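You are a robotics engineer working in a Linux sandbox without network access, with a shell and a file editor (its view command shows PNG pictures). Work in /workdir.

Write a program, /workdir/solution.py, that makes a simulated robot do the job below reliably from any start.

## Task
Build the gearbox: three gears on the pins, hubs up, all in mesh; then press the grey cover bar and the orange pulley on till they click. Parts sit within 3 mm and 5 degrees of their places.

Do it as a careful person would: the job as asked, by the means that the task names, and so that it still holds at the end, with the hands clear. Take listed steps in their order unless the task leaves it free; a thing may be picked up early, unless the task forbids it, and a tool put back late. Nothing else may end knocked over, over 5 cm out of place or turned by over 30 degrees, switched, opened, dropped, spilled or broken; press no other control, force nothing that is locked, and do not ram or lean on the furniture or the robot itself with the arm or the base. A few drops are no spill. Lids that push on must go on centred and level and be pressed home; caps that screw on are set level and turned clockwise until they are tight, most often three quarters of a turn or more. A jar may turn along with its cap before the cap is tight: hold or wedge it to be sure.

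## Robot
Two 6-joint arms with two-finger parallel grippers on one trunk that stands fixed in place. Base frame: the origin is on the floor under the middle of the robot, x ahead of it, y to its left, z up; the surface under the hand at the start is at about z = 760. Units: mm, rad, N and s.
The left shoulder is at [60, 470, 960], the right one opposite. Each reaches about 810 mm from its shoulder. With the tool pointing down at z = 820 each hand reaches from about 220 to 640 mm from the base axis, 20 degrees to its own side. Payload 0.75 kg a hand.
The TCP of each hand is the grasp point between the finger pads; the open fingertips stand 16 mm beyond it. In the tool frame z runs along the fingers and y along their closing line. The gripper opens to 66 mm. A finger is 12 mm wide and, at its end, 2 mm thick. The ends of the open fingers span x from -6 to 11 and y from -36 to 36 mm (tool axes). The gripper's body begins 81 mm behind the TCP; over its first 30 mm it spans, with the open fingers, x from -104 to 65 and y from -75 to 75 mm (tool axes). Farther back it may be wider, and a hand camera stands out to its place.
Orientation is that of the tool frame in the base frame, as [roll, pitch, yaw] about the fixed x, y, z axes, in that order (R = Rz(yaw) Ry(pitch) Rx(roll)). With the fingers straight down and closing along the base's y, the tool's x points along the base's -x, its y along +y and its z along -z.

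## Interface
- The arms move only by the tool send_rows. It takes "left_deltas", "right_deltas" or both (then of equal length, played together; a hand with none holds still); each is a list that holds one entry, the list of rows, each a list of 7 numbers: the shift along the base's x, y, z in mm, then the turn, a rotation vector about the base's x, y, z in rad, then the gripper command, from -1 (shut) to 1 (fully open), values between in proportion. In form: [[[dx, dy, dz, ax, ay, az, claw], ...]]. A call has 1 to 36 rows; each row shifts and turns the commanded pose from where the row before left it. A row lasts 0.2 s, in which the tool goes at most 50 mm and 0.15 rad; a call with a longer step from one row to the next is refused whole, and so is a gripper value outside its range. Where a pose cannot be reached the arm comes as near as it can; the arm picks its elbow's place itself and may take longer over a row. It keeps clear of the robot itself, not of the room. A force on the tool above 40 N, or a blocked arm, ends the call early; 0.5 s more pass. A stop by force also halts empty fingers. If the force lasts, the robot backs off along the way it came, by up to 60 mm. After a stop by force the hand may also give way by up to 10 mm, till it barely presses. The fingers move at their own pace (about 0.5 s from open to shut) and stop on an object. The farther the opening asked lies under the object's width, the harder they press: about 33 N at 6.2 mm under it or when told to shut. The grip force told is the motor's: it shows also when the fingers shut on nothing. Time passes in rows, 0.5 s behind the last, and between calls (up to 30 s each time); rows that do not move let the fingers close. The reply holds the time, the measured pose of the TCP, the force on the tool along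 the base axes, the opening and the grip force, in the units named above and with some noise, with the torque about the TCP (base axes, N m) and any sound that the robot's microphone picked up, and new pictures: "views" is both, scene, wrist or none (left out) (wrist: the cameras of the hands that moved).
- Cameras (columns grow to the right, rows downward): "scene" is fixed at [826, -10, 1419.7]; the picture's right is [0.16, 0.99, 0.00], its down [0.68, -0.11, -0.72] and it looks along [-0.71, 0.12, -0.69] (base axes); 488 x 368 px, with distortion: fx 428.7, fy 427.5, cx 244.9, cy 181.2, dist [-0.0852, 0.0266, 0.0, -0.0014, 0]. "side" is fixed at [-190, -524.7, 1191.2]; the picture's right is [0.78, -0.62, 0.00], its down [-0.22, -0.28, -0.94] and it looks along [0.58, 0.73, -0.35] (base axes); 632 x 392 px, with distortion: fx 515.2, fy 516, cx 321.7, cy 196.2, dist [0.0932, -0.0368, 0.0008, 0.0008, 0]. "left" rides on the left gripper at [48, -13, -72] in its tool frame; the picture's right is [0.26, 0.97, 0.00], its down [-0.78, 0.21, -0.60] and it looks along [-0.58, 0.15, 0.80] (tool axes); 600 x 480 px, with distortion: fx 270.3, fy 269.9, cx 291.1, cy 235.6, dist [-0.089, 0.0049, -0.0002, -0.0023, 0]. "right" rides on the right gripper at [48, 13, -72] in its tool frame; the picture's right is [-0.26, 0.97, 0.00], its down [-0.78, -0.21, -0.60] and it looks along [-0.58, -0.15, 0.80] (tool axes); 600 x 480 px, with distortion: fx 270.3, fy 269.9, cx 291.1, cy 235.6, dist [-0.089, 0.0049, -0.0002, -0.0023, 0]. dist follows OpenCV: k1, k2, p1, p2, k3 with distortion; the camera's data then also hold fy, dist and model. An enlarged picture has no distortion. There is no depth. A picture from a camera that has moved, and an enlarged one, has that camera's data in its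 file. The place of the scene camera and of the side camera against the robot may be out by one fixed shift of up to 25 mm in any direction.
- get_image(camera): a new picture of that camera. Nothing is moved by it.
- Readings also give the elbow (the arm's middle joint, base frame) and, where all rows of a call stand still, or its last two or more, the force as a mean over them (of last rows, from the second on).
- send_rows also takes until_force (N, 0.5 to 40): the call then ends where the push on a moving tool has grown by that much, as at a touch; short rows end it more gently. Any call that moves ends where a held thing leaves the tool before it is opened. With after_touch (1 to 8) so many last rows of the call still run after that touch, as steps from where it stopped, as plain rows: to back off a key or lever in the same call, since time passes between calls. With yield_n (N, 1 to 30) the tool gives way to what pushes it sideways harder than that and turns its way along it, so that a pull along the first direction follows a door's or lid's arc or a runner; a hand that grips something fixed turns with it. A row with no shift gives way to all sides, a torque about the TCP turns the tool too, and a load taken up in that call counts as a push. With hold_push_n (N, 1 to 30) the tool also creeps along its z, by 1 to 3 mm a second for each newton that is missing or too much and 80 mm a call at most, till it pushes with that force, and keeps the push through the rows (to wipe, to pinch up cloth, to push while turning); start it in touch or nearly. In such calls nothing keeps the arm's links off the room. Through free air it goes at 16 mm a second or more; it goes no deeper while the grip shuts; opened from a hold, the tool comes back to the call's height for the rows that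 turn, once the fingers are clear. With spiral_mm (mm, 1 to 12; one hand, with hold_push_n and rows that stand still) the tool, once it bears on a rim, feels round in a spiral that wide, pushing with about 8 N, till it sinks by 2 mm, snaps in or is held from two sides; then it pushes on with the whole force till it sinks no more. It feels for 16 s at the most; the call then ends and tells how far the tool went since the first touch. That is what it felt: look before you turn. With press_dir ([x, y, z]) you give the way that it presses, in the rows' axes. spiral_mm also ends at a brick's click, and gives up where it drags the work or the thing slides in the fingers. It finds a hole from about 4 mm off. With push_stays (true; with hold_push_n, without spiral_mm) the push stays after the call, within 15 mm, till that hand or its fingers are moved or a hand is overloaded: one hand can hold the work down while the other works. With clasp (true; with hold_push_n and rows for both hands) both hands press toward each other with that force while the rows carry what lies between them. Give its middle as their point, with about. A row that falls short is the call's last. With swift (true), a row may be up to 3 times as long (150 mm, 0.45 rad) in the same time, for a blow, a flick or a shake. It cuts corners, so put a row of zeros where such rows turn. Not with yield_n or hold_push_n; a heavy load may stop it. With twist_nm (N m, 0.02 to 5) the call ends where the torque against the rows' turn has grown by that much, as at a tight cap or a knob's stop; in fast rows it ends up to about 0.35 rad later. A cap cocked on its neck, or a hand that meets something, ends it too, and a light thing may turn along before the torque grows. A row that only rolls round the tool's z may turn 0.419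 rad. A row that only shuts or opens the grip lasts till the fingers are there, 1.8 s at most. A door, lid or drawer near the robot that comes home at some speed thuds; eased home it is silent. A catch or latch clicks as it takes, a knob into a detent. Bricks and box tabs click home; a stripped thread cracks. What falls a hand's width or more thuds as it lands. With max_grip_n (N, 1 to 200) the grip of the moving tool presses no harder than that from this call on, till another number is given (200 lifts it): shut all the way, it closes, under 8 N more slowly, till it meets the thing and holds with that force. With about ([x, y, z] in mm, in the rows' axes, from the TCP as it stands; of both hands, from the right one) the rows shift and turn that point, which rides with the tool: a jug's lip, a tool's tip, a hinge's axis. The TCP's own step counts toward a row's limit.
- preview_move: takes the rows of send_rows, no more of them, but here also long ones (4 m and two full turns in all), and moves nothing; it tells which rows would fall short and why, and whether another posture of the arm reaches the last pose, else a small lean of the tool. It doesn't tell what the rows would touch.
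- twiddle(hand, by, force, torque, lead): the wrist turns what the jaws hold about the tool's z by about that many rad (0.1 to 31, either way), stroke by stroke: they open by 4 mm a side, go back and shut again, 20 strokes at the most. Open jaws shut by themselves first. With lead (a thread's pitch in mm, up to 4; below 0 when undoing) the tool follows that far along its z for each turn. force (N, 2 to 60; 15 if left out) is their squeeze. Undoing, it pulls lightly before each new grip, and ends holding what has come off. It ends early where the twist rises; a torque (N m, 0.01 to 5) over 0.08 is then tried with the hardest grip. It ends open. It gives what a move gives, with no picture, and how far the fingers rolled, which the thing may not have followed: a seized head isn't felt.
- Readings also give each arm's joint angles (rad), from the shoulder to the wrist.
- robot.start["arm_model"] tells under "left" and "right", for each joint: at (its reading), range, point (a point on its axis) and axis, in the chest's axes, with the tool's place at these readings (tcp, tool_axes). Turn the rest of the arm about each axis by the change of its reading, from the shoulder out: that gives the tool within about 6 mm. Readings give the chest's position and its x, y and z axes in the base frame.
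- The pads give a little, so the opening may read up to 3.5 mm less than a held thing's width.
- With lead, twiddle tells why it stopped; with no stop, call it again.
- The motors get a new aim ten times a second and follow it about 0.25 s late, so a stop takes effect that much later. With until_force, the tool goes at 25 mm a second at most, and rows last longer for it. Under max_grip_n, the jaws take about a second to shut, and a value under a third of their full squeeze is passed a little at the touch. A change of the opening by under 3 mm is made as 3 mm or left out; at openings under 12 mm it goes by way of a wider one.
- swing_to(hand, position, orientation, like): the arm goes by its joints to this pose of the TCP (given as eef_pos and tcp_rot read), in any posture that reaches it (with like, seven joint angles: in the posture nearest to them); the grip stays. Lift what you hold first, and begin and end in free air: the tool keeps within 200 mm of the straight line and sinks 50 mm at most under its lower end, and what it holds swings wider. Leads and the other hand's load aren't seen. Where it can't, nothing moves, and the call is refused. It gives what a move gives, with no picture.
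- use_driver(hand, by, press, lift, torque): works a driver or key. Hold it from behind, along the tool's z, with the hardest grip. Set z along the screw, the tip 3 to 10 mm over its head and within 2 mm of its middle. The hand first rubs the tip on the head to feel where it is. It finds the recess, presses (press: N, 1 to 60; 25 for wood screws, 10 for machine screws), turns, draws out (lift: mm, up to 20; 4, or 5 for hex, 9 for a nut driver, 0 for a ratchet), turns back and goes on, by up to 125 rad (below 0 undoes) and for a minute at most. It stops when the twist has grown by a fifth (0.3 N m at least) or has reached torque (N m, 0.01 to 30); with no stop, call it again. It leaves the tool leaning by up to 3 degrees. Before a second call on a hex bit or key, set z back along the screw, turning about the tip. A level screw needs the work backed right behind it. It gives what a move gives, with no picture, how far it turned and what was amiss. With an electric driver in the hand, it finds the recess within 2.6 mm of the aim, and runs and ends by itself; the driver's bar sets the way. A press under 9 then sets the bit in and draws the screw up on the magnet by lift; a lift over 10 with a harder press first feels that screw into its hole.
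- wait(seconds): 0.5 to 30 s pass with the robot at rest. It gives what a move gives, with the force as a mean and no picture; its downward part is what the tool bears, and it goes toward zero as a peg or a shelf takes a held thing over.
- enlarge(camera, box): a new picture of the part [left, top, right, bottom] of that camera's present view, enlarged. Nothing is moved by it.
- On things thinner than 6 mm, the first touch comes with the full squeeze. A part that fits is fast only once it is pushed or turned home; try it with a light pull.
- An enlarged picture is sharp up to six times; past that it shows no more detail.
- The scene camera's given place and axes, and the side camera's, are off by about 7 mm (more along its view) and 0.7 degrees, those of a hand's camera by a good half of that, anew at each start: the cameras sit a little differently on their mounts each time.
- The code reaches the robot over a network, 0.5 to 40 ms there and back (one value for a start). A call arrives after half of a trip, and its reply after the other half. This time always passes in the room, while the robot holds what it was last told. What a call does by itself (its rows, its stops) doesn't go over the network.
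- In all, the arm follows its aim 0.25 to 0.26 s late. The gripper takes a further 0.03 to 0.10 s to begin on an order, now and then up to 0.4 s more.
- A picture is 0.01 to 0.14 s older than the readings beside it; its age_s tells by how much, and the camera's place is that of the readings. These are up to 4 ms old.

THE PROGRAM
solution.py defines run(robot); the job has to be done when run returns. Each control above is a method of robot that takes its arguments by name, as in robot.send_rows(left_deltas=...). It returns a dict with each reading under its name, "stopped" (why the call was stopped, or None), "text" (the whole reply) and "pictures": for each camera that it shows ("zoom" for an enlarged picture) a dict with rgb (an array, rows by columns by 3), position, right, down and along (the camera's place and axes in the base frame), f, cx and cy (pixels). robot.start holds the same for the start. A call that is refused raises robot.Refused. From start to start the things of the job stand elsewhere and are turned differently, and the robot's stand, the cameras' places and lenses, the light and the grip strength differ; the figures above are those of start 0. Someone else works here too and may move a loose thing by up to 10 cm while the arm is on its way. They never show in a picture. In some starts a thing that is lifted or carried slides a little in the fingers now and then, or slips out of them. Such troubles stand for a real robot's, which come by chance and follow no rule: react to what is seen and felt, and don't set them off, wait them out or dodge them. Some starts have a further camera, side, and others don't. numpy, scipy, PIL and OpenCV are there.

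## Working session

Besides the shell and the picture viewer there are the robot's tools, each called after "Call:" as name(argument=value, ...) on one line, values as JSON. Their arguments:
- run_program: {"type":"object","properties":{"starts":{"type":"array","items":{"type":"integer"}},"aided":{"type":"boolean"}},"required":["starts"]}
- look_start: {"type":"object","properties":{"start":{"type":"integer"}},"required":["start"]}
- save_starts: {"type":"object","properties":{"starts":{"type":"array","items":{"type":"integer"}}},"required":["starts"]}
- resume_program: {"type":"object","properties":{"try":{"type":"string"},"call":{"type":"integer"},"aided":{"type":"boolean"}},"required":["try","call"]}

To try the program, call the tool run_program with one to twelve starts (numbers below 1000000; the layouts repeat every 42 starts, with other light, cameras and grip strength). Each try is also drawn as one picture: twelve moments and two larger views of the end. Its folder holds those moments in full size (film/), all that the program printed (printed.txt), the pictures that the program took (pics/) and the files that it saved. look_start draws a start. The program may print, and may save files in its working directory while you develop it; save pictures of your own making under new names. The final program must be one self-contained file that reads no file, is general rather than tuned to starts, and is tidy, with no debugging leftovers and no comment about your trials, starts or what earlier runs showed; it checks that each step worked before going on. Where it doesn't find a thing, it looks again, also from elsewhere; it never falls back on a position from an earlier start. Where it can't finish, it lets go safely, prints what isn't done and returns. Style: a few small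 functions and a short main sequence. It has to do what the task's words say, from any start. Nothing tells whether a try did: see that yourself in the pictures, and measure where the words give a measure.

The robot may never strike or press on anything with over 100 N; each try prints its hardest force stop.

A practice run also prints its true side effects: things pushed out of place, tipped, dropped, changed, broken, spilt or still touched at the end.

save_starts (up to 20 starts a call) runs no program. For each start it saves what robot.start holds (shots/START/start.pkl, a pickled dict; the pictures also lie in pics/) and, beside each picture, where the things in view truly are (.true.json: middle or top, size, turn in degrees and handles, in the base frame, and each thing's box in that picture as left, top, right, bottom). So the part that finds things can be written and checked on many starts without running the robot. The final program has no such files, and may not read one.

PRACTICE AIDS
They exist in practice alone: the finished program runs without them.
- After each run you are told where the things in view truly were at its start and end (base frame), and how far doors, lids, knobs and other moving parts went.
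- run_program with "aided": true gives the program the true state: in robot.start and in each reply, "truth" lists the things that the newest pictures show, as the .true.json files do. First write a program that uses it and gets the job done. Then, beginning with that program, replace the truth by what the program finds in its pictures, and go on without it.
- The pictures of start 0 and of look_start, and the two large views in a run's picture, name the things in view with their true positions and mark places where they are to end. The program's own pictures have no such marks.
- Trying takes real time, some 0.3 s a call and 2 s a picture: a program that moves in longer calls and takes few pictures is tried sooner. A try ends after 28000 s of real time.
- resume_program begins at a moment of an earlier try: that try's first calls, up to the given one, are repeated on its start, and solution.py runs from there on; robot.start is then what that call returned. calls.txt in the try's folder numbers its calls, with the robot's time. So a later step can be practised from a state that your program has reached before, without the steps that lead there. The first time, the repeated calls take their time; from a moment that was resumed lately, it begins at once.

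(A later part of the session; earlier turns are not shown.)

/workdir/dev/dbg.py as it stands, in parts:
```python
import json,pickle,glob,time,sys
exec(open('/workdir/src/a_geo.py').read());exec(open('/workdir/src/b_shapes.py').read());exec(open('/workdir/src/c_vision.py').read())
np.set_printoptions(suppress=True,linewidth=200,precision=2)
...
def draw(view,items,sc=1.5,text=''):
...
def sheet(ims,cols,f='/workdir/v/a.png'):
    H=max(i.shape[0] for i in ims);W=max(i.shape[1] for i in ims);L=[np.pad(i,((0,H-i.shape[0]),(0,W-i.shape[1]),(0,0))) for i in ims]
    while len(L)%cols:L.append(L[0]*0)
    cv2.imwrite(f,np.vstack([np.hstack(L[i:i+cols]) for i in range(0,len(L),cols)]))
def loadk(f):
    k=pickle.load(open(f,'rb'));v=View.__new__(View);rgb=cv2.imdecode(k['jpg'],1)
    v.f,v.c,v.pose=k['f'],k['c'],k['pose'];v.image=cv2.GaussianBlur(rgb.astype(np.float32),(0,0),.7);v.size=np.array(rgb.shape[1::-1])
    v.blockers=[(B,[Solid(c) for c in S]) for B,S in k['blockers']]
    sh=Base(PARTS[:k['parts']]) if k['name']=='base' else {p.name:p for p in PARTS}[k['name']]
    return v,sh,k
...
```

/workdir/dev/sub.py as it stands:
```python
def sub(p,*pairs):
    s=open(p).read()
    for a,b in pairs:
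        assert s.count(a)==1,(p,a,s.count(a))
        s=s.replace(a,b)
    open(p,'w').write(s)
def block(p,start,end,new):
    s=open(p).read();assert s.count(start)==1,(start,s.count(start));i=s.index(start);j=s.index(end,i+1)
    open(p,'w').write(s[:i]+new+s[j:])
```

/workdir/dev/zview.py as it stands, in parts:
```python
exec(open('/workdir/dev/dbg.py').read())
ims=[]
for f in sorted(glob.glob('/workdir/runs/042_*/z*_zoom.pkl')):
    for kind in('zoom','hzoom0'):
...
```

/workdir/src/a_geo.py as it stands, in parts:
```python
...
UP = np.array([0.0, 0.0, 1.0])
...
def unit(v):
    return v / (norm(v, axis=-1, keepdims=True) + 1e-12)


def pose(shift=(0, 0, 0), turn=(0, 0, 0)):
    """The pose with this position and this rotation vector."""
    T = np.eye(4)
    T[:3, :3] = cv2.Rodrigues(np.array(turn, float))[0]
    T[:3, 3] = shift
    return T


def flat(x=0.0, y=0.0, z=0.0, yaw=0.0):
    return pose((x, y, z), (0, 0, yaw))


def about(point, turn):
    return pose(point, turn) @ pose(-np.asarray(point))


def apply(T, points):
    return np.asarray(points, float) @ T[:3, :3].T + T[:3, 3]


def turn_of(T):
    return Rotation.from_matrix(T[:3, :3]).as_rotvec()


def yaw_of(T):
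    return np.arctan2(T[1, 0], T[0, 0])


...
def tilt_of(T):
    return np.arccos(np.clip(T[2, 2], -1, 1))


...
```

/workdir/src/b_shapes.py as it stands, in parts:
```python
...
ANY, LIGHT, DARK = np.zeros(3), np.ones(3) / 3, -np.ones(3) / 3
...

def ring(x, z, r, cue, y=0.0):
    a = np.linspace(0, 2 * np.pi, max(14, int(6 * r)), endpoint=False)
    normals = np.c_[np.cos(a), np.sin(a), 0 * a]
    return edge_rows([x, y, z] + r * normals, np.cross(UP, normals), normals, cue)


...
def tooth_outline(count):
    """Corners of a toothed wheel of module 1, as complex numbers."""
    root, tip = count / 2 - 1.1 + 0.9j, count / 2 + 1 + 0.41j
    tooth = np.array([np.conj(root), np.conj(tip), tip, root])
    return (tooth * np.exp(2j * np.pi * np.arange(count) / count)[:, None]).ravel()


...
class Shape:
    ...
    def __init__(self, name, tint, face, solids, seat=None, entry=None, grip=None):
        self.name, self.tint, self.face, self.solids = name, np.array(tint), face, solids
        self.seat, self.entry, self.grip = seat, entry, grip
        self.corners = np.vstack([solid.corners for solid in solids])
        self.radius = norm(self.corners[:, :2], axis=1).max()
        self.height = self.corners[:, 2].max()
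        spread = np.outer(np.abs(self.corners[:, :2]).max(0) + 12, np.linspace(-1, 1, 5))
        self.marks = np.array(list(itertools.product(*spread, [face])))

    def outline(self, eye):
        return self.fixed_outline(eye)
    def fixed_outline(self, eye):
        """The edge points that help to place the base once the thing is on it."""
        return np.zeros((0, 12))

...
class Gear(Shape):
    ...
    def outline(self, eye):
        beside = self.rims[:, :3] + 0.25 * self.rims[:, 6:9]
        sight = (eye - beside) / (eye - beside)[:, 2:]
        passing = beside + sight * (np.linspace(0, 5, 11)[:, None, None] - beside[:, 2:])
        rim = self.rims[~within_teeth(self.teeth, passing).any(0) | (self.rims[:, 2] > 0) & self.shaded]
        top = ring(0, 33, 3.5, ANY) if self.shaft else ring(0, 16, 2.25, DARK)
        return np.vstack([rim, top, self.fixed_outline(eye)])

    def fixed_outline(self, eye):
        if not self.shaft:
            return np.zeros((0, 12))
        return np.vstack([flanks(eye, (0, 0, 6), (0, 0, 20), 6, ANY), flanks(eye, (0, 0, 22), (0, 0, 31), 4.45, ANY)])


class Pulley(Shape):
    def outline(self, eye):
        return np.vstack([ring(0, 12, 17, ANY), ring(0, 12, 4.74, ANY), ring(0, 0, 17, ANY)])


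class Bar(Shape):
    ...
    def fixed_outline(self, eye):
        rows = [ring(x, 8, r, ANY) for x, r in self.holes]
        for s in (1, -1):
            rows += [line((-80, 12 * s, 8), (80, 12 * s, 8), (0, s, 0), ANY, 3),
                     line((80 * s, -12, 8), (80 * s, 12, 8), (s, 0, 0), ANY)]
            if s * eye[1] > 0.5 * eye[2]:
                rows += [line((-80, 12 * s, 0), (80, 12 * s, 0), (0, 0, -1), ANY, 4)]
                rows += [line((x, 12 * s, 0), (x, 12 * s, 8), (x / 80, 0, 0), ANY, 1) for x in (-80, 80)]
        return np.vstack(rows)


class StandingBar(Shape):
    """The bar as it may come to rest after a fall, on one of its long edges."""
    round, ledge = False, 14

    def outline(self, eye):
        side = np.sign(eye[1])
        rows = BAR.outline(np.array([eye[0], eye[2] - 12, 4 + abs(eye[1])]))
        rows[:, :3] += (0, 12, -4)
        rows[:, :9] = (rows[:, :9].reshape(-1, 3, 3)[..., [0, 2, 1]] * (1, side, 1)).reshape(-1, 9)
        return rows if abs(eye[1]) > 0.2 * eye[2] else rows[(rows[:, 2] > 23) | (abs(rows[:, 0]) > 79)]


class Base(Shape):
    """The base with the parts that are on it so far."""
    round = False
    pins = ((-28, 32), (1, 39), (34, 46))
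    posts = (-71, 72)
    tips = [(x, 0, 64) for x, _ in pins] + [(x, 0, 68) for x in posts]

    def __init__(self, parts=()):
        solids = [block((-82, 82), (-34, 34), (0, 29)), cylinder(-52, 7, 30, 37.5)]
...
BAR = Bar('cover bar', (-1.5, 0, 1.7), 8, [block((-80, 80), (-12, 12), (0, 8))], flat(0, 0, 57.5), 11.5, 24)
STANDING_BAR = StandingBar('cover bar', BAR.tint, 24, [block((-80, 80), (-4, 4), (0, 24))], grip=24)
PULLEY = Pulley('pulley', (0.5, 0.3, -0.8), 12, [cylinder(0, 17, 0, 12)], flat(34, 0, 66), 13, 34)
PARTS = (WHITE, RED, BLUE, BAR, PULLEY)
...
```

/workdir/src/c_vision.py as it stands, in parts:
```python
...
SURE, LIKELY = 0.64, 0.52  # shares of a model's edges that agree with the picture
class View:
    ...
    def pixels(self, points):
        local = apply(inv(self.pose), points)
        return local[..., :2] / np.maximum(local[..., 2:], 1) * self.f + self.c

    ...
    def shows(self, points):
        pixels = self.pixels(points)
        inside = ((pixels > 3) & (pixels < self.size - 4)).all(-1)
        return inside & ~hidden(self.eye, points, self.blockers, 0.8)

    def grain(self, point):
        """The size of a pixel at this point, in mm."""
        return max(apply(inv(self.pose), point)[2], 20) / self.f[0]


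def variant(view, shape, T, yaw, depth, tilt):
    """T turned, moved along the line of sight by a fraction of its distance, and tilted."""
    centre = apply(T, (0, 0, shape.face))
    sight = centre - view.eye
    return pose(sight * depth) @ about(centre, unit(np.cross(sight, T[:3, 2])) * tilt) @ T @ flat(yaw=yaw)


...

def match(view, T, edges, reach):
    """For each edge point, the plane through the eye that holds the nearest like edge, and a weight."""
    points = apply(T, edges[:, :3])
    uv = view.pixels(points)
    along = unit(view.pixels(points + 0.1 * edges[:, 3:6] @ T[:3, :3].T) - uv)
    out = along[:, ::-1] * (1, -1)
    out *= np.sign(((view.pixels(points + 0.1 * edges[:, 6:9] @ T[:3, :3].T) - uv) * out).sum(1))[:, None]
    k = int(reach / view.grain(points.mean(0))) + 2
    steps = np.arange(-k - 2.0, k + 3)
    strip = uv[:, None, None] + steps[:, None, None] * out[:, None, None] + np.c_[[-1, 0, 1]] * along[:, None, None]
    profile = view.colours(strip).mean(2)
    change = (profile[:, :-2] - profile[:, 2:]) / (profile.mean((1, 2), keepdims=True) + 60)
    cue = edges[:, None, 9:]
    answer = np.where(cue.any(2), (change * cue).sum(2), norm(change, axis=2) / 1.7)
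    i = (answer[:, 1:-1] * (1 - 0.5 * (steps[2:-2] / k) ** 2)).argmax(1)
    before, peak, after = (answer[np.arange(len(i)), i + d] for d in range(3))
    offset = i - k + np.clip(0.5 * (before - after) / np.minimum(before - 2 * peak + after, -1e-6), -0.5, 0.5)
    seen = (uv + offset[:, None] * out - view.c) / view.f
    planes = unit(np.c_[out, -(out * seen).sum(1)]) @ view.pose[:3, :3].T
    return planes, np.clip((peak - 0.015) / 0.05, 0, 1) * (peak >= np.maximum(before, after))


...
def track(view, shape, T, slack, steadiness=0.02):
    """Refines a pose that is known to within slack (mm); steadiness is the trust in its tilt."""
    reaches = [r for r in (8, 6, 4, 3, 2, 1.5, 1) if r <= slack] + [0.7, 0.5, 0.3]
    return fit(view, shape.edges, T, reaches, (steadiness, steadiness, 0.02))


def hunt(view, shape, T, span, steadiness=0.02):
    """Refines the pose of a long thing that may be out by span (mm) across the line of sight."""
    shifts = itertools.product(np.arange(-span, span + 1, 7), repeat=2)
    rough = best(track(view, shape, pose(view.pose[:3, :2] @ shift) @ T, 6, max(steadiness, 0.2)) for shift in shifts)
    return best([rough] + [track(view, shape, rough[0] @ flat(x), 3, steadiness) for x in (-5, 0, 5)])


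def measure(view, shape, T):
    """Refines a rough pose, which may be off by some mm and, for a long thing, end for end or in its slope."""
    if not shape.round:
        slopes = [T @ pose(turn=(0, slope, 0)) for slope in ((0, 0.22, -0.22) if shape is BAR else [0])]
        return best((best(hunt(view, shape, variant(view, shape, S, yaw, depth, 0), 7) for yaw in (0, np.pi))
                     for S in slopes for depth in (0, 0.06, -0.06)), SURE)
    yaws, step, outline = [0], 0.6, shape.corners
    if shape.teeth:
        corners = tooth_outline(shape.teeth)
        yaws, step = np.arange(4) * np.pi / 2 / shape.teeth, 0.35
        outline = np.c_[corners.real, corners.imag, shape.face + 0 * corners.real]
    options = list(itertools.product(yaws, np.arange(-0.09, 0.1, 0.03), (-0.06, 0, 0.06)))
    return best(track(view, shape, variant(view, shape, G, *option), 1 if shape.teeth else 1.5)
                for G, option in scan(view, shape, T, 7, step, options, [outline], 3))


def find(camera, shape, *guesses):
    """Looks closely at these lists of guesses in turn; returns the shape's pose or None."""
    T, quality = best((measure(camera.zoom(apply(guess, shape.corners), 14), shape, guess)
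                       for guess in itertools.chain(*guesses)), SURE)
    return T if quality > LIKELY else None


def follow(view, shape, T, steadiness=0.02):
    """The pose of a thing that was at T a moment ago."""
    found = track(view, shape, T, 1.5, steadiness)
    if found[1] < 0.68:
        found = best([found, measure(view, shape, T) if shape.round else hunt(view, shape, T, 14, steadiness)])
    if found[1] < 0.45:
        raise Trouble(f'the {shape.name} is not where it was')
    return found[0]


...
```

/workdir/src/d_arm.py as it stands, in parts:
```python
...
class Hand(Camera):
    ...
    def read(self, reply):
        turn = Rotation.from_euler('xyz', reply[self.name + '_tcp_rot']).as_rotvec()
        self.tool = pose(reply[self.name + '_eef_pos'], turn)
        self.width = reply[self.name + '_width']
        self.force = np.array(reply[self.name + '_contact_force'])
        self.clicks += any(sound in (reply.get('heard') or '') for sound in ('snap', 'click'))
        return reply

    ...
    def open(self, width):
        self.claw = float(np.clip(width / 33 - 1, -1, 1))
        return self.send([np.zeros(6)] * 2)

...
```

View /workdir/v/a.png

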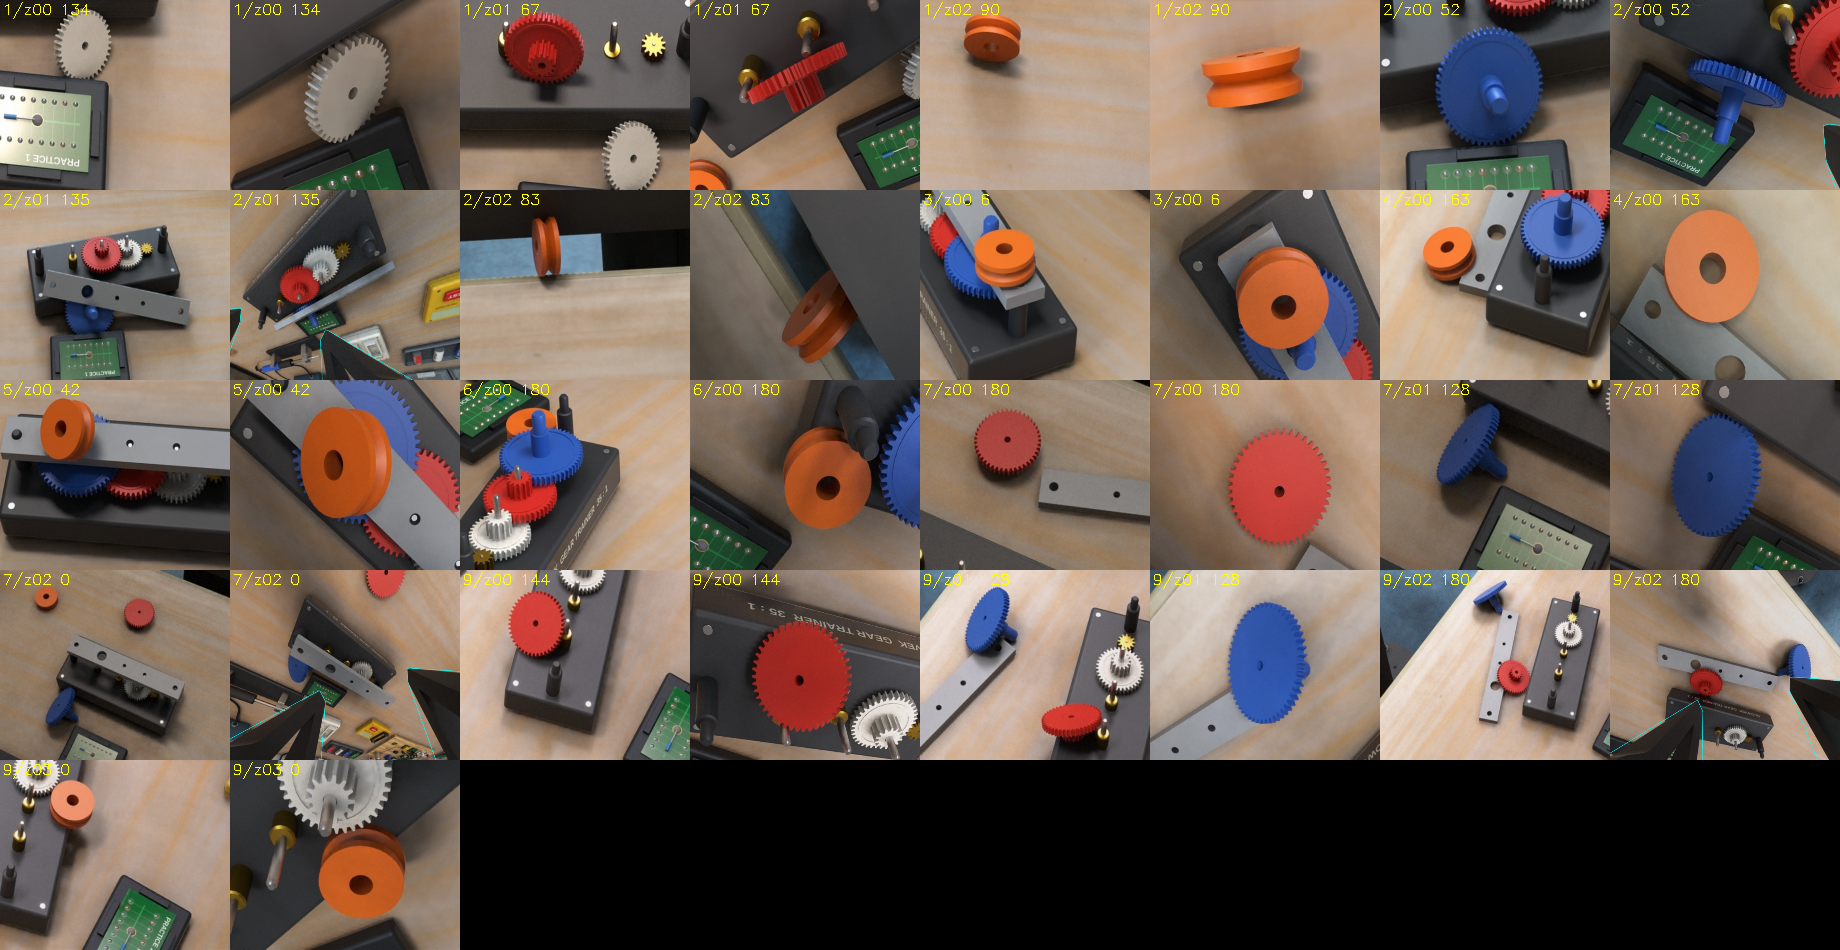

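```bash
cd /workdir; python3 - <<'E'
exec(open('dev/sub.py').read())
p='src/b_shapes.py'
sub(p,('''        self.marks = np.array(list(itertools.product(*spread, [face])))
''','''        self.marks = np.array(list(itertools.product(*spread, [face])))
        self.middle = UP * face / 2
'''),
('''| (self.rims[:, 2] > 0) & self.shaded]
        top = ring(0, 33, 3.5, ANY) if self.shaft else ring(0, 16, 2.25, DARK)
        return np.vstack([rim, top, self.fixed_outline(eye)])
''','''| (self.rims[:, 2] == 5 * (eye[2] > 0)) & self.shaded]
        top = ring(0, 33, 3.5, ANY) if self.shaft else ring(0, 16, 2.25, DARK, gap=0.35)
        return np.vstack([rim, top, ring(0, 0, 2.25, DARK, gap=0.35), self.fixed_outline(eye)])
'''),
('''def ring(x, z, r, cue, y=0.0):
    a = np.linspace(0, 2 * np.pi, max(14, int(6 * r)), endpoint=False)''','''def ring(x, z, r, cue, y=0.0, gap=1.05):
    a = np.linspace(0, 2 * np.pi, max(14, int(2 * np.pi * r / gap)), endpoint=False)'''),
('''        return np.vstack([ring(0, 12, 17, ANY), ring(0, 12, 4.74, ANY), ring(0, 0, 17, ANY)])''',
'''        return np.vstack([ring(0, z, r, ANY) for z in (0, 12) for r in (4.74, 17)])'''),
('''        rows = [ring(x, 8, r, ANY) for x, r in self.holes]
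''','''        if eye[2] < 4:
            mirror = np.array([1, 1, -1])
            return self.fixed_outline(eye * mirror + 8 * UP) * np.r_[mirror, mirror, mirror, 1, 1, 1] + 8 * np.eye(12)[2]
        rows = [ring(x, 8, r, ANY) for x, r in self.holes if eye[2] > 0.2 * abs(eye[1])]
'''))
block(p,'class StandingBar(Shape):','class Base(Shape):','')
block(p,'STANDING_BAR = ','PULLEY = ','')
p='src/c_vision.py'
block(p,'def variant(','def match(','''def variant(view, shape, T, turn, depth=0.0, tilt=0.0):
    """T turned about its own axes, moved along the line of sight by a fraction of its distance, and tilted."""
    centre = apply(T, shape.middle)
    sight = centre - view.eye
    return pose(sight * depth) @ about(centre, unit(np.cross(sight, T[:3, 2])) * tilt) @ T @ about(shape.middle, turn)


def scan(view, shape, T, axes, span, step, options, count, face=None):
    """Slides the outline of the shape, or of this face of it, in each of its variants along the first two
    axes, within span of T. Returns the best matches, each as its score, the shifted T and the variant's options."""
    plane = pose(apply(T, shape.middle), turn_of(axes))
    eye = apply(inv(plane), view.eye)
    outlines = [solid.corners for solid in shape.solids] if face is None else [face]
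    places = [inv(plane) @ variant(view, shape, T, *option) for option in options]
    rays = [np.array([apply(place, corners) - eye for place in places]) for corners in outlines]
    polygons = [(eye - ray * eye[2] / ray[..., 2:])[..., :2].clip(-200, 200) / step for ray in rays]
    half = int(max(abs(polygon).max() for polygon in polygons)) + 4
    reach = (np.broadcast_to(span, 2) / step).astype(int)
    x, y = np.meshgrid(*[np.arange(-r - half, r + half + 1) * step for r in reach])
    points = apply(plane, np.dstack([x, y, 0 * x]))
    colours = cv2.GaussianBlur(view.colours(view.pixels(points)), (0, 0), 1.0)
    slope = np.array(np.gradient(colours @ shape.tint)) / (colours.mean(2) + 30)
    slope *= cv2.erode(view.shows(points).astype(np.uint8), np.ones((3, 3))) / (norm(slope, axis=0) + 0.03)
    inflow = -(np.gradient(slope[0], axis=0) + np.gradient(slope[1], axis=1)).astype(np.float32)
    best, which = -np.ones(2 * reach[::-1] + 1), np.zeros(2 * reach[::-1] + 1, int)
    for i in range(len(options)):
        mask = np.zeros((2 * half + 1, 2 * half + 1), np.uint8)
        for polygon in polygons:
            corners = ((polygon[i] + half) * 16).astype(np.int32)
            cv2.fillPoly(mask, [cv2.convexHull(corners) if face is None else corners], 255, cv2.LINE_8, 4)
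        mask = cv2.GaussianBlur(mask.astype(np.float32) / 255, (0, 0), 0.6)
        score = cv2.matchTemplate(inflow, mask, cv2.TM_CCORR) / (norm(np.gradient(mask), axis=0).sum() + 1)
        which[score > best] = i
        best = np.maximum(best, score)
    found = []
    for _ in range(count):
        row, col = np.unravel_index(best.argmax(), best.shape)
        shift = plane[:3, :2] @ ((col, row) - reach) * step
        found.append((best.max(), pose(shift) @ T, options[which[row, col]]))
        gap = 8 if step > 1 else 3
        best[max(row - gap, 0):row + gap + 1, max(col - gap, 0):col + gap + 1] = -1
    return found


def attitudes(shape):
    """Turns that lead from lying flat to roughly any way in which a fallen thing may lie."""
    if not shape.round:
        return [turn_of(pose(turn=(0, slope, 0)) @ pose(turn=(roll, 0, 0)))
                for slope in (0, 0.3, -0.3) for roll in np.arange(-2, 4) * np.pi / 6]
    rings = ((0, 1), (0.7, 6), (1.3, 9)) + (((1.85, 9), (2.4, 6), (np.pi, 1)) if shape.teeth else ())
    return [tilt * flat(yaw=2 * np.pi * k / count)[:3, 0] for tilt, count in rings for k in range(count)]


def spot(camera, shape, T, span, swing=np.pi / 2, plausible=lambda guess: True, fallen=False):
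    """Yields likely poses of a shape that lies level with T, within span and swing of it, the best first."""
    yaws = [0] if shape.round else np.arange(-swing, swing, 0.07)
    turns = [turn_of(flat(yaw=yaw) @ pose(turn=turn)) for yaw in yaws for turn in (attitudes(shape)[:None if shape.round else 6] if fallen else [0 * UP])]
    options = list(itertools.product(turns, (-0.06, 0, 0.06)))
    view = camera.view()
    found = scan(view, shape, T, np.eye(4), span, 2.0 if shape.round else 3.0, options, 40)
    yield from itertools.islice(filter(plausible, (variant(view, shape, G, option[0]) for _, G, option in found)), 5)


''')
block(p,'def measure(','def find(','''def measure(view, shape, T):
    """Refines a rough pose, which may be off by some mm and, for a long thing, end for end."""
    if not shape.round:
        return best((best(hunt(view, shape, variant(view, shape, T, yaw * UP, depth), 7) for yaw in (0, np.pi))
                     for depth in (0, 0.06, -0.06)), SURE)
    yaws, step, face = [0], 0.6, None
    if shape.teeth:
        corners = tooth_outline(shape.teeth)
        yaws, step = np.arange(4) * np.pi / 2 / shape.teeth, 0.35
        face = np.c_[corners.real, corners.imag, shape.face * (apply(inv(T), view.eye)[2] > 0) + 0 * corners.real]
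    options = list(itertools.product(np.outer(yaws, UP), np.arange(-0.09, 0.1, 0.03), (-0.06, 0, 0.06)))
    return best(track(view, shape, variant(view, shape, G, *option), 1 if shape.teeth else 1.5)
                for _, G, option in scan(view, shape, T, view.pose, 7, step, options, 3, face))


def orient(view, shape, T):
    """Measures a fallen thing near T, trying out every way in which it may lie."""
    centre, guesses = apply(T, shape.middle), []
    for turn in attitudes(shape):
        G = flat(*centre, yaw_of(T)) @ pose(turn=turn) @ pose(-shape.middle)
        for span, spread in ((15, 0.25), (5, 0.12), (3, 0.06)):
            sways = np.array(list(itertools.product((-spread, 0, spread), repeat=2)))
            turns = sways @ (np.eye(3)[:2] if shape.round else np.diag([0, 0.5, 0.3])[1:])
            options = list(itertools.product(turns, (-spread / 3, 0, spread / 3)))
            score, G, option = scan(view, shape, G, view.pose, span, 1.0 if shape.round else 1.5, options, 1)[0]
            G = variant(view, shape, G, *option)
        guesses.append((score, G))
    guesses.sort(key=lambda guess: -guess[0])
    return [(score,) + measure(view, shape, G) for score, G in guesses]


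''')
E
cat > dev/z1.py <<'E'
exec(open('/workdir/dev/dbg.py').read())
ims=[];rng=np.random.default_rng(0)
for f in sorted(glob.glob('/workdir/runs/042_*/z*_zoom.pkl')):
    if len(sys.argv)>1 and not any(a in f for a in sys.argv[1:]):continue
    for kind in('zoom','hzoom0','hzoom1'):
        v,sh,k=loadk(f.replace('zoom',kind));t=k['truth']
        F=loadk(f.replace('zoom',{'zoom':'full','hzoom0':'hand0','hzoom1':'hand1'}[kind]))[0]
        class C:view=staticmethod(lambda:F)
        c=np.array(t['centre']);t0=time.time()
        if kind=='zoom':G=list(spot(C,sh,flat(400,0,770),(220,400),fallen=True))
        else:G=list(spot(C,sh,flat(*(c-sh.middle)),50,fallen=True))
        d=[norm(F.pixels(apply(g,sh.middle))-F.pixels(c))*F.grain(c) for g in G];i=int(np.argmin(d));t1=time.time()
        g=G[i];g=pose((c[2]-g[2,3]-sh.middle[2]+rng.normal(0,6))*(g[:3,3]-F.eye)/(g[2,3]-F.eye[2]))@g
        R=orient(v,sh,g);j=int(np.argmax([r[2] for r in R]));T=R[j][1]
        rest=[r[2] for r in R if (abs(r[1][:3,2]@T[:3,2]) if not sh.teeth else r[1][:3,2]@T[:3,2])<.93]
        print(f.split('start')[1][:5],sh.name[:5],f"{kind:7} cand {i} {d[i]:3.0f} true {t['tilt']:3} got {np.degrees(tilt_of(T)):3.0f} q {R[j][2]:.2f} rank {j:2} next {max(rest+[0]):.2f} err",(apply(T,sh.middle)-c).round(),f'{t1-t0:.1f}s {time.time()-t1:.1f}s',flush=True)
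        im=cv2.resize(draw(v,[(sh,T)],1),(300,250));cv2.putText(im,f"{f.split('start')[1][:5]} {t['tilt']} {np.degrees(tilt_of(T)):.0f} {R[j][2]:.2f}",(2,14),0,.5,(0,255,255),1);ims.append(im)
sheet(ims,6)
E
timeout 570 python3 dev/z1.py start1 start2 start3
```

```text
1/z00 white zoom    cand 0  10 true 134 got 134 q 0.86 rank  0 next 0.71 err [-6.  4.  5.] 0.1s 5.8s
1/z00 white hzoom0  cand 0   0 true 134 got 134 q 0.85 rank  1 next 0.43 err [-4.  2.  6.] 0.0s 6.6s
1/z00 white hzoom1  cand 0   4 true 134 got 134 q 0.78 rank  0 next 0.32 err [-4. -3.  5.] 0.0s 6.5s
1/z01 red g zoom    cand 0  12 true  67 got  68 q 0.84 rank  2 next 0.50 err [-13.   1.  -2.] 0.1s 6.4s
1/z01 red g hzoom0  cand 0  14 true  67 got  73 q 0.41 rank  0 next 0.38 err [-13.   1.  -1.] 0.0s 7.6s
1/z01 red g hzoom1  cand 1   7 true  67 got  69 q 0.20 rank  0 next 0.15 err [ -5.  -5. -19.] 0.0s 6.8s
1/z02 pulle zoom    cand 1  12 true  90 got  91 q 0.95 rank  1 next 0.61 err [-9.  0.  1.] 0.1s 1.2s
1/z02 pulle hzoom0  cand 0   8 true  90 got  87 q 0.49 rank  4 next 0.16 err [-8. -2.  2.] 0.0s 1.5s
1/z02 pulle hzoom1  cand 0  10 true  90 got  89 q 0.94 rank  2 next 0.21 err [-5. -6.  1.] 0.0s 1.6s
2/z00 blue  zoom    cand 0   7 true  52 got  51 q 0.71 rank  0 next 0.65 err [-8.  7. -7.] 0.1s 7.4s
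2/z00 blue  hzoom0  cand 1  10 true  52 got  72 q 0.27 rank  0 next 0.18 err [ -8.   7. -11.] 0.0s 8.9s
2/z00 blue  hzoom1  cand 1  10 true  52 got 131 q 0.18 rank  5 next 0.17 err [ 16.  -3. -42.] 0.1s 8.9s
2/z01 cover zoom    cand 1 180 true 135 got  63 q 0.00 rank  0 next 0.00 err [-235.  131.  -21.] 0.7s 2.4s
2/z01 cover hzoom0  cand 1  16 true 135 got  52 q 0.90 rank  1 next 0.48 err [ -0. -14.   1.] 0.7s 23.6s
2/z01 cover hzoom1  cand 0  13 true 135 got  43 q 0.95 rank  0 next 0.44 err [ 6. -8.  5.] 0.6s 20.2s
2/z02 pulle zoom    cand 0  11 true  83 got  83 q 0.91 rank  1 next 0.23 err [ 3. 10. -0.] 0.1s 1.3s
2/z02 pulle hzoom0  cand 0  13 true  83 got  84 q 0.74 rank  1 next 0.37 err [-0. 11.  1.] 0.0s 1.6s
2/z02 pulle hzoom1  cand 0  11 true  83 got  91 q 0.39 rank  1 next 0.23 err [ 6. 10.  1.] 0.0s 1.6s
3/z00 pulle zoom    cand 0   2 true   6 got   6 q 0.95 rank  0 next 0.58 err [-2. -5.  2.] 0.1s 1.4s
3/z00 pulle hzoom0  cand 0   8 true   6 got   6 q 0.93 rank  5 next 0.58 err [-1.  8.  1.] 0.0s 1.6s
3/z00 pulle hzoom1  cand 0   8 true   6 got   6 q 0.80 rank  8 next 0.52 err [-2.  8.  1.] 0.0s 1.7s
```

```bash
cd /workdir; (timeout 570 python3 dev/z1.py start4 start5 start6 start7 > /tmp/o1 &  timeout 570 python3 dev/z1.py start9 > /tmp/o2; wait); cat /tmp/o1 /tmp/o2
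```

```text
4/z00 pulle zoom    cand 0   4 true 163 got  16 q 0.89 rank  2 next 0.54 err [ 3. -9.  3.] 0.1s 1.4s
4/z00 pulle hzoom0  cand 0   9 true 163 got  12 q 0.89 rank  2 next 0.38 err [-0. -8. -0.] 0.0s 1.8s
4/z00 pulle hzoom1  cand 0   9 true 163 got  26 q 0.47 rank  5 next 0.41 err [-2. -7.  3.] 0.0s 1.8s
5/z00 pulle zoom    cand 0   6 true  42 got  41 q 0.93 rank  1 next 0.57 err [-4. -4. -1.] 0.1s 1.4s
5/z00 pulle hzoom0  cand 0   5 true  42 got  42 q 0.90 rank  0 next 0.35 err [-3. -3. -0.] 0.0s 1.8s
5/z00 pulle hzoom1  cand 0   4 true  42 got  42 q 0.89 rank  2 next 0.32 err [-3. -0.  0.] 0.0s 1.7s
6/z00 pulle zoom    cand 2   9 true 180 got  75 q 0.34 rank  8 next 0.29 err [-28.  27.  27.] 0.1s 1.4s
6/z00 pulle hzoom0  cand 0  10 true 180 got   1 q 0.88 rank  0 next 0.35 err [-6.  8.  0.] 0.0s 1.7s
6/z00 pulle hzoom1  cand 2  11 true 180 got  48 q 0.36 rank  4 next 0.23 err [ -9. -12.  12.] 0.0s 1.6s
7/z00 red g zoom    cand 0   6 true 180 got 179 q 0.76 rank  1 next 0.54 err [-4.  6.  1.] 0.1s 6.8s
7/z00 red g hzoom0  cand 0   8 true 180 got 179 q 0.86 rank  2 next 0.74 err [-2.  7.  6.] 0.0s 8.7s
7/z00 red g hzoom1  cand 0   8 true 180 got 179 q 0.88 rank  8 next 0.75 err [-1.  8.  6.] 0.0s 9.3s
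7/z01 blue  zoom    cand 0   8 true 128 got 129 q 0.56 rank  1 next 0.41 err [-2. -5.  9.] 0.2s 7.9s
7/z01 blue  hzoom0  cand 0   4 true 128 got 129 q 0.87 rank  5 next 0.34 err [-1. -6. 10.] 0.0s 10.0s
7/z01 blue  hzoom1  cand 0   7 true 128 got  51 q 0.42 rank  4 next 0.39 err [-1. -5. 10.] 0.0s 9.3s
7/z02 cover zoom    cand 1 144 true   0 got  58 q 0.82 rank 12 next 0.71 err [-227.  -65. -115.] 0.9s 10.8s
7/z02 cover hzoom0  cand 2  12 true   0 got   0 q 0.95 rank  4 next 0.78 err [-3.  7.  4.] 0.7s 24.6s
7/z02 cover hzoom1  cand 0   9 true   0 got   0 q 0.96 rank  2 next 0.76 err [-3.  8.  5.] 0.6s 21.3s
9/z00 red g zoom    cand 0   5 true 144 got 143 q 0.66 rank  1 next 0.47 err [0. 3. 4.] 0.1s 6.5s
9/z00 red g hzoom0  cand 0   4 true 144 got 144 q 0.89 rank  7 next 0.57 err [ 0. -1.  6.] 0.0s 8.0s
9/z00 red g hzoom1  cand 4   4 true 144 got 144 q 0.93 rank  1 next 0.71 err [13. -6. 10.] 0.0s 7.8s
9/z01 blue  zoom    cand 0  11 true 128 got 129 q 0.59 rank  1 next 0.39 err [-10.   0.   6.] 0.2s 7.9s
9/z01 blue  hzoom0  cand 0   2 true 128 got 128 q 0.87 rank  0 next 0.66 err [-4.  2.  9.] 0.0s 10.0s
9/z01 blue  hzoom1  cand 0   7 true 128 got 128 q 0.88 rank  3 next 0.66 err [ 0.  5. 10.] 0.0s 9.9s
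9/z02 cover zoom    cand 2   4 true 180 got   1 q 0.91 rank  6 next 0.72 err [3. 2. 6.] 0.8s 21.8s
9/z02 cover hzoom0  cand 0   4 true 180 got   1 q 0.92 rank  3 next 0.75 err [ 2. -0.  0.] 0.7s 24.0s
9/z02 cover hzoom1  cand 0   9 true 180 got   1 q 0.90 rank  7 next 0.76 err [10. -2.  0.] 0.7s 21.4s
9/z03 pulle zoom    cand 0   4 true   0 got   0 q 0.92 rank  0 next 0.48 err [ 2.  5. -2.] 0.1s 1.3s
9/z03 pulle hzoom0  cand 0   7 true   0 got   0 q 0.88 rank  0 next 0.37 err [ 7.  3. -0.] 0.0s 1.6s
9/z03 pulle hzoom1  cand 1   5 true   0 got   1 q 0.83 rank  0 next 0.45 err [16. 13.  5.] 0.0s 1.6s
```

```bash
cd /workdir; cat > dev/qb.py <<'E'
import glob,pickle,numpy as np,collections
H=collections.defaultdict(list)
for r in sorted(glob.glob('/workdir/runs/02[89]_*')+glob.glob('/workdir/runs/04[12]_*')):
    for f in sorted(glob.glob(r+'/k*.pkl')):
        k=pickle.load(open(f,'rb'))
        if k['name']=='base' and k['kind']=='measure':
            H['scene' if k['pose'][2,3]>1300 else 'hand'].append(k['q'])
            if .33<k['q']<.56:print(f[14:-4].replace('start',''),'S' if k['pose'][2,3]>1300 else 'H',f"{k['q']:.2f}",end=' | ')
for c in H:print('\n',c,np.histogram(H[c],np.arange(0,1.01,.05))[0])
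E
python3 dev/qb.py; grep -h -A3 "left the tool" runs/041_start16/calls.txt | head; grep -n "stopped" -r runs/041_start16/*.txt | head -3
```

```text
028_10/k163 H 0.34 | 028_6/k112 H 0.40 | 028_6/k113 H 0.46 | 028_6/k114 H 0.42 | 028_6/k148 H 0.51 | 028_7/k100 H 0.41 | 028_8/k136 H 0.42 | 028_9/k056 H 0.33 | 028_9/k146 S 0.43 | 028_9/k147 S 0.42 | 028_9/k150 S 0.34 | 028_9/k202 H 0.39 | 028_9/k203 H 0.39 | 029_24/k238 H 0.35 | 029_24/k239 H 0.34 | 029_28/k156 H 0.45 | 029_28/k157 H 0.49 | 029_28/k219 H 0.51 | 029_28/k220 H 0.44 | 029_28/k282 H 0.51 | 029_28/k283 H 0.52 | 029_28/k346 H 0.40 | 029_28/k347 H 0.48 | 029_28/k348 H 0.35 | 029_28/k409 H 0.39 | 029_28/k410 H 0.47 | 029_28/k472 H 0.41 | 029_28/k473 H 0.45 | 041_21/k071 H 0.36 | 041_21/k123 H 0.52 | 041_24/k123 H 0.36 | 042_1/k111 H 0.50 | 042_1/k113 H 0.48 | 042_2/k029 S 0.35 | 042_3/k020 H 0.35 | 042_4/k029 H 0.46 | 042_4/k056 H 0.40 | 042_4/k097 H 0.37 | 042_4/k098 H 0.35 | 042_6/k113 H 0.38 | 042_7/k072 H 0.50 | 042_7/k073 H 0.50 | 042_7/k078 S 0.37 | 042_7/k082 S 0.36 | 042_7/k084 H 0.44 | 042_7/k087 H 0.43 | 042_9/k001 H 0.35 | 042_9/k086 H 0.35 | 
 scene [ 0  0  2  4  1  5  3  2  2  0  0  0  1 11 15 79 94 40 37  3]

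 hand [  9   6  18  38  34  25  15  11   8  10   6   2  14  31  68 111 105  42
   9   0]
runs/041_start16/log.txt:15:c54 #21 said stopped in row 15 (right hand): the held thing left the tool q 
```

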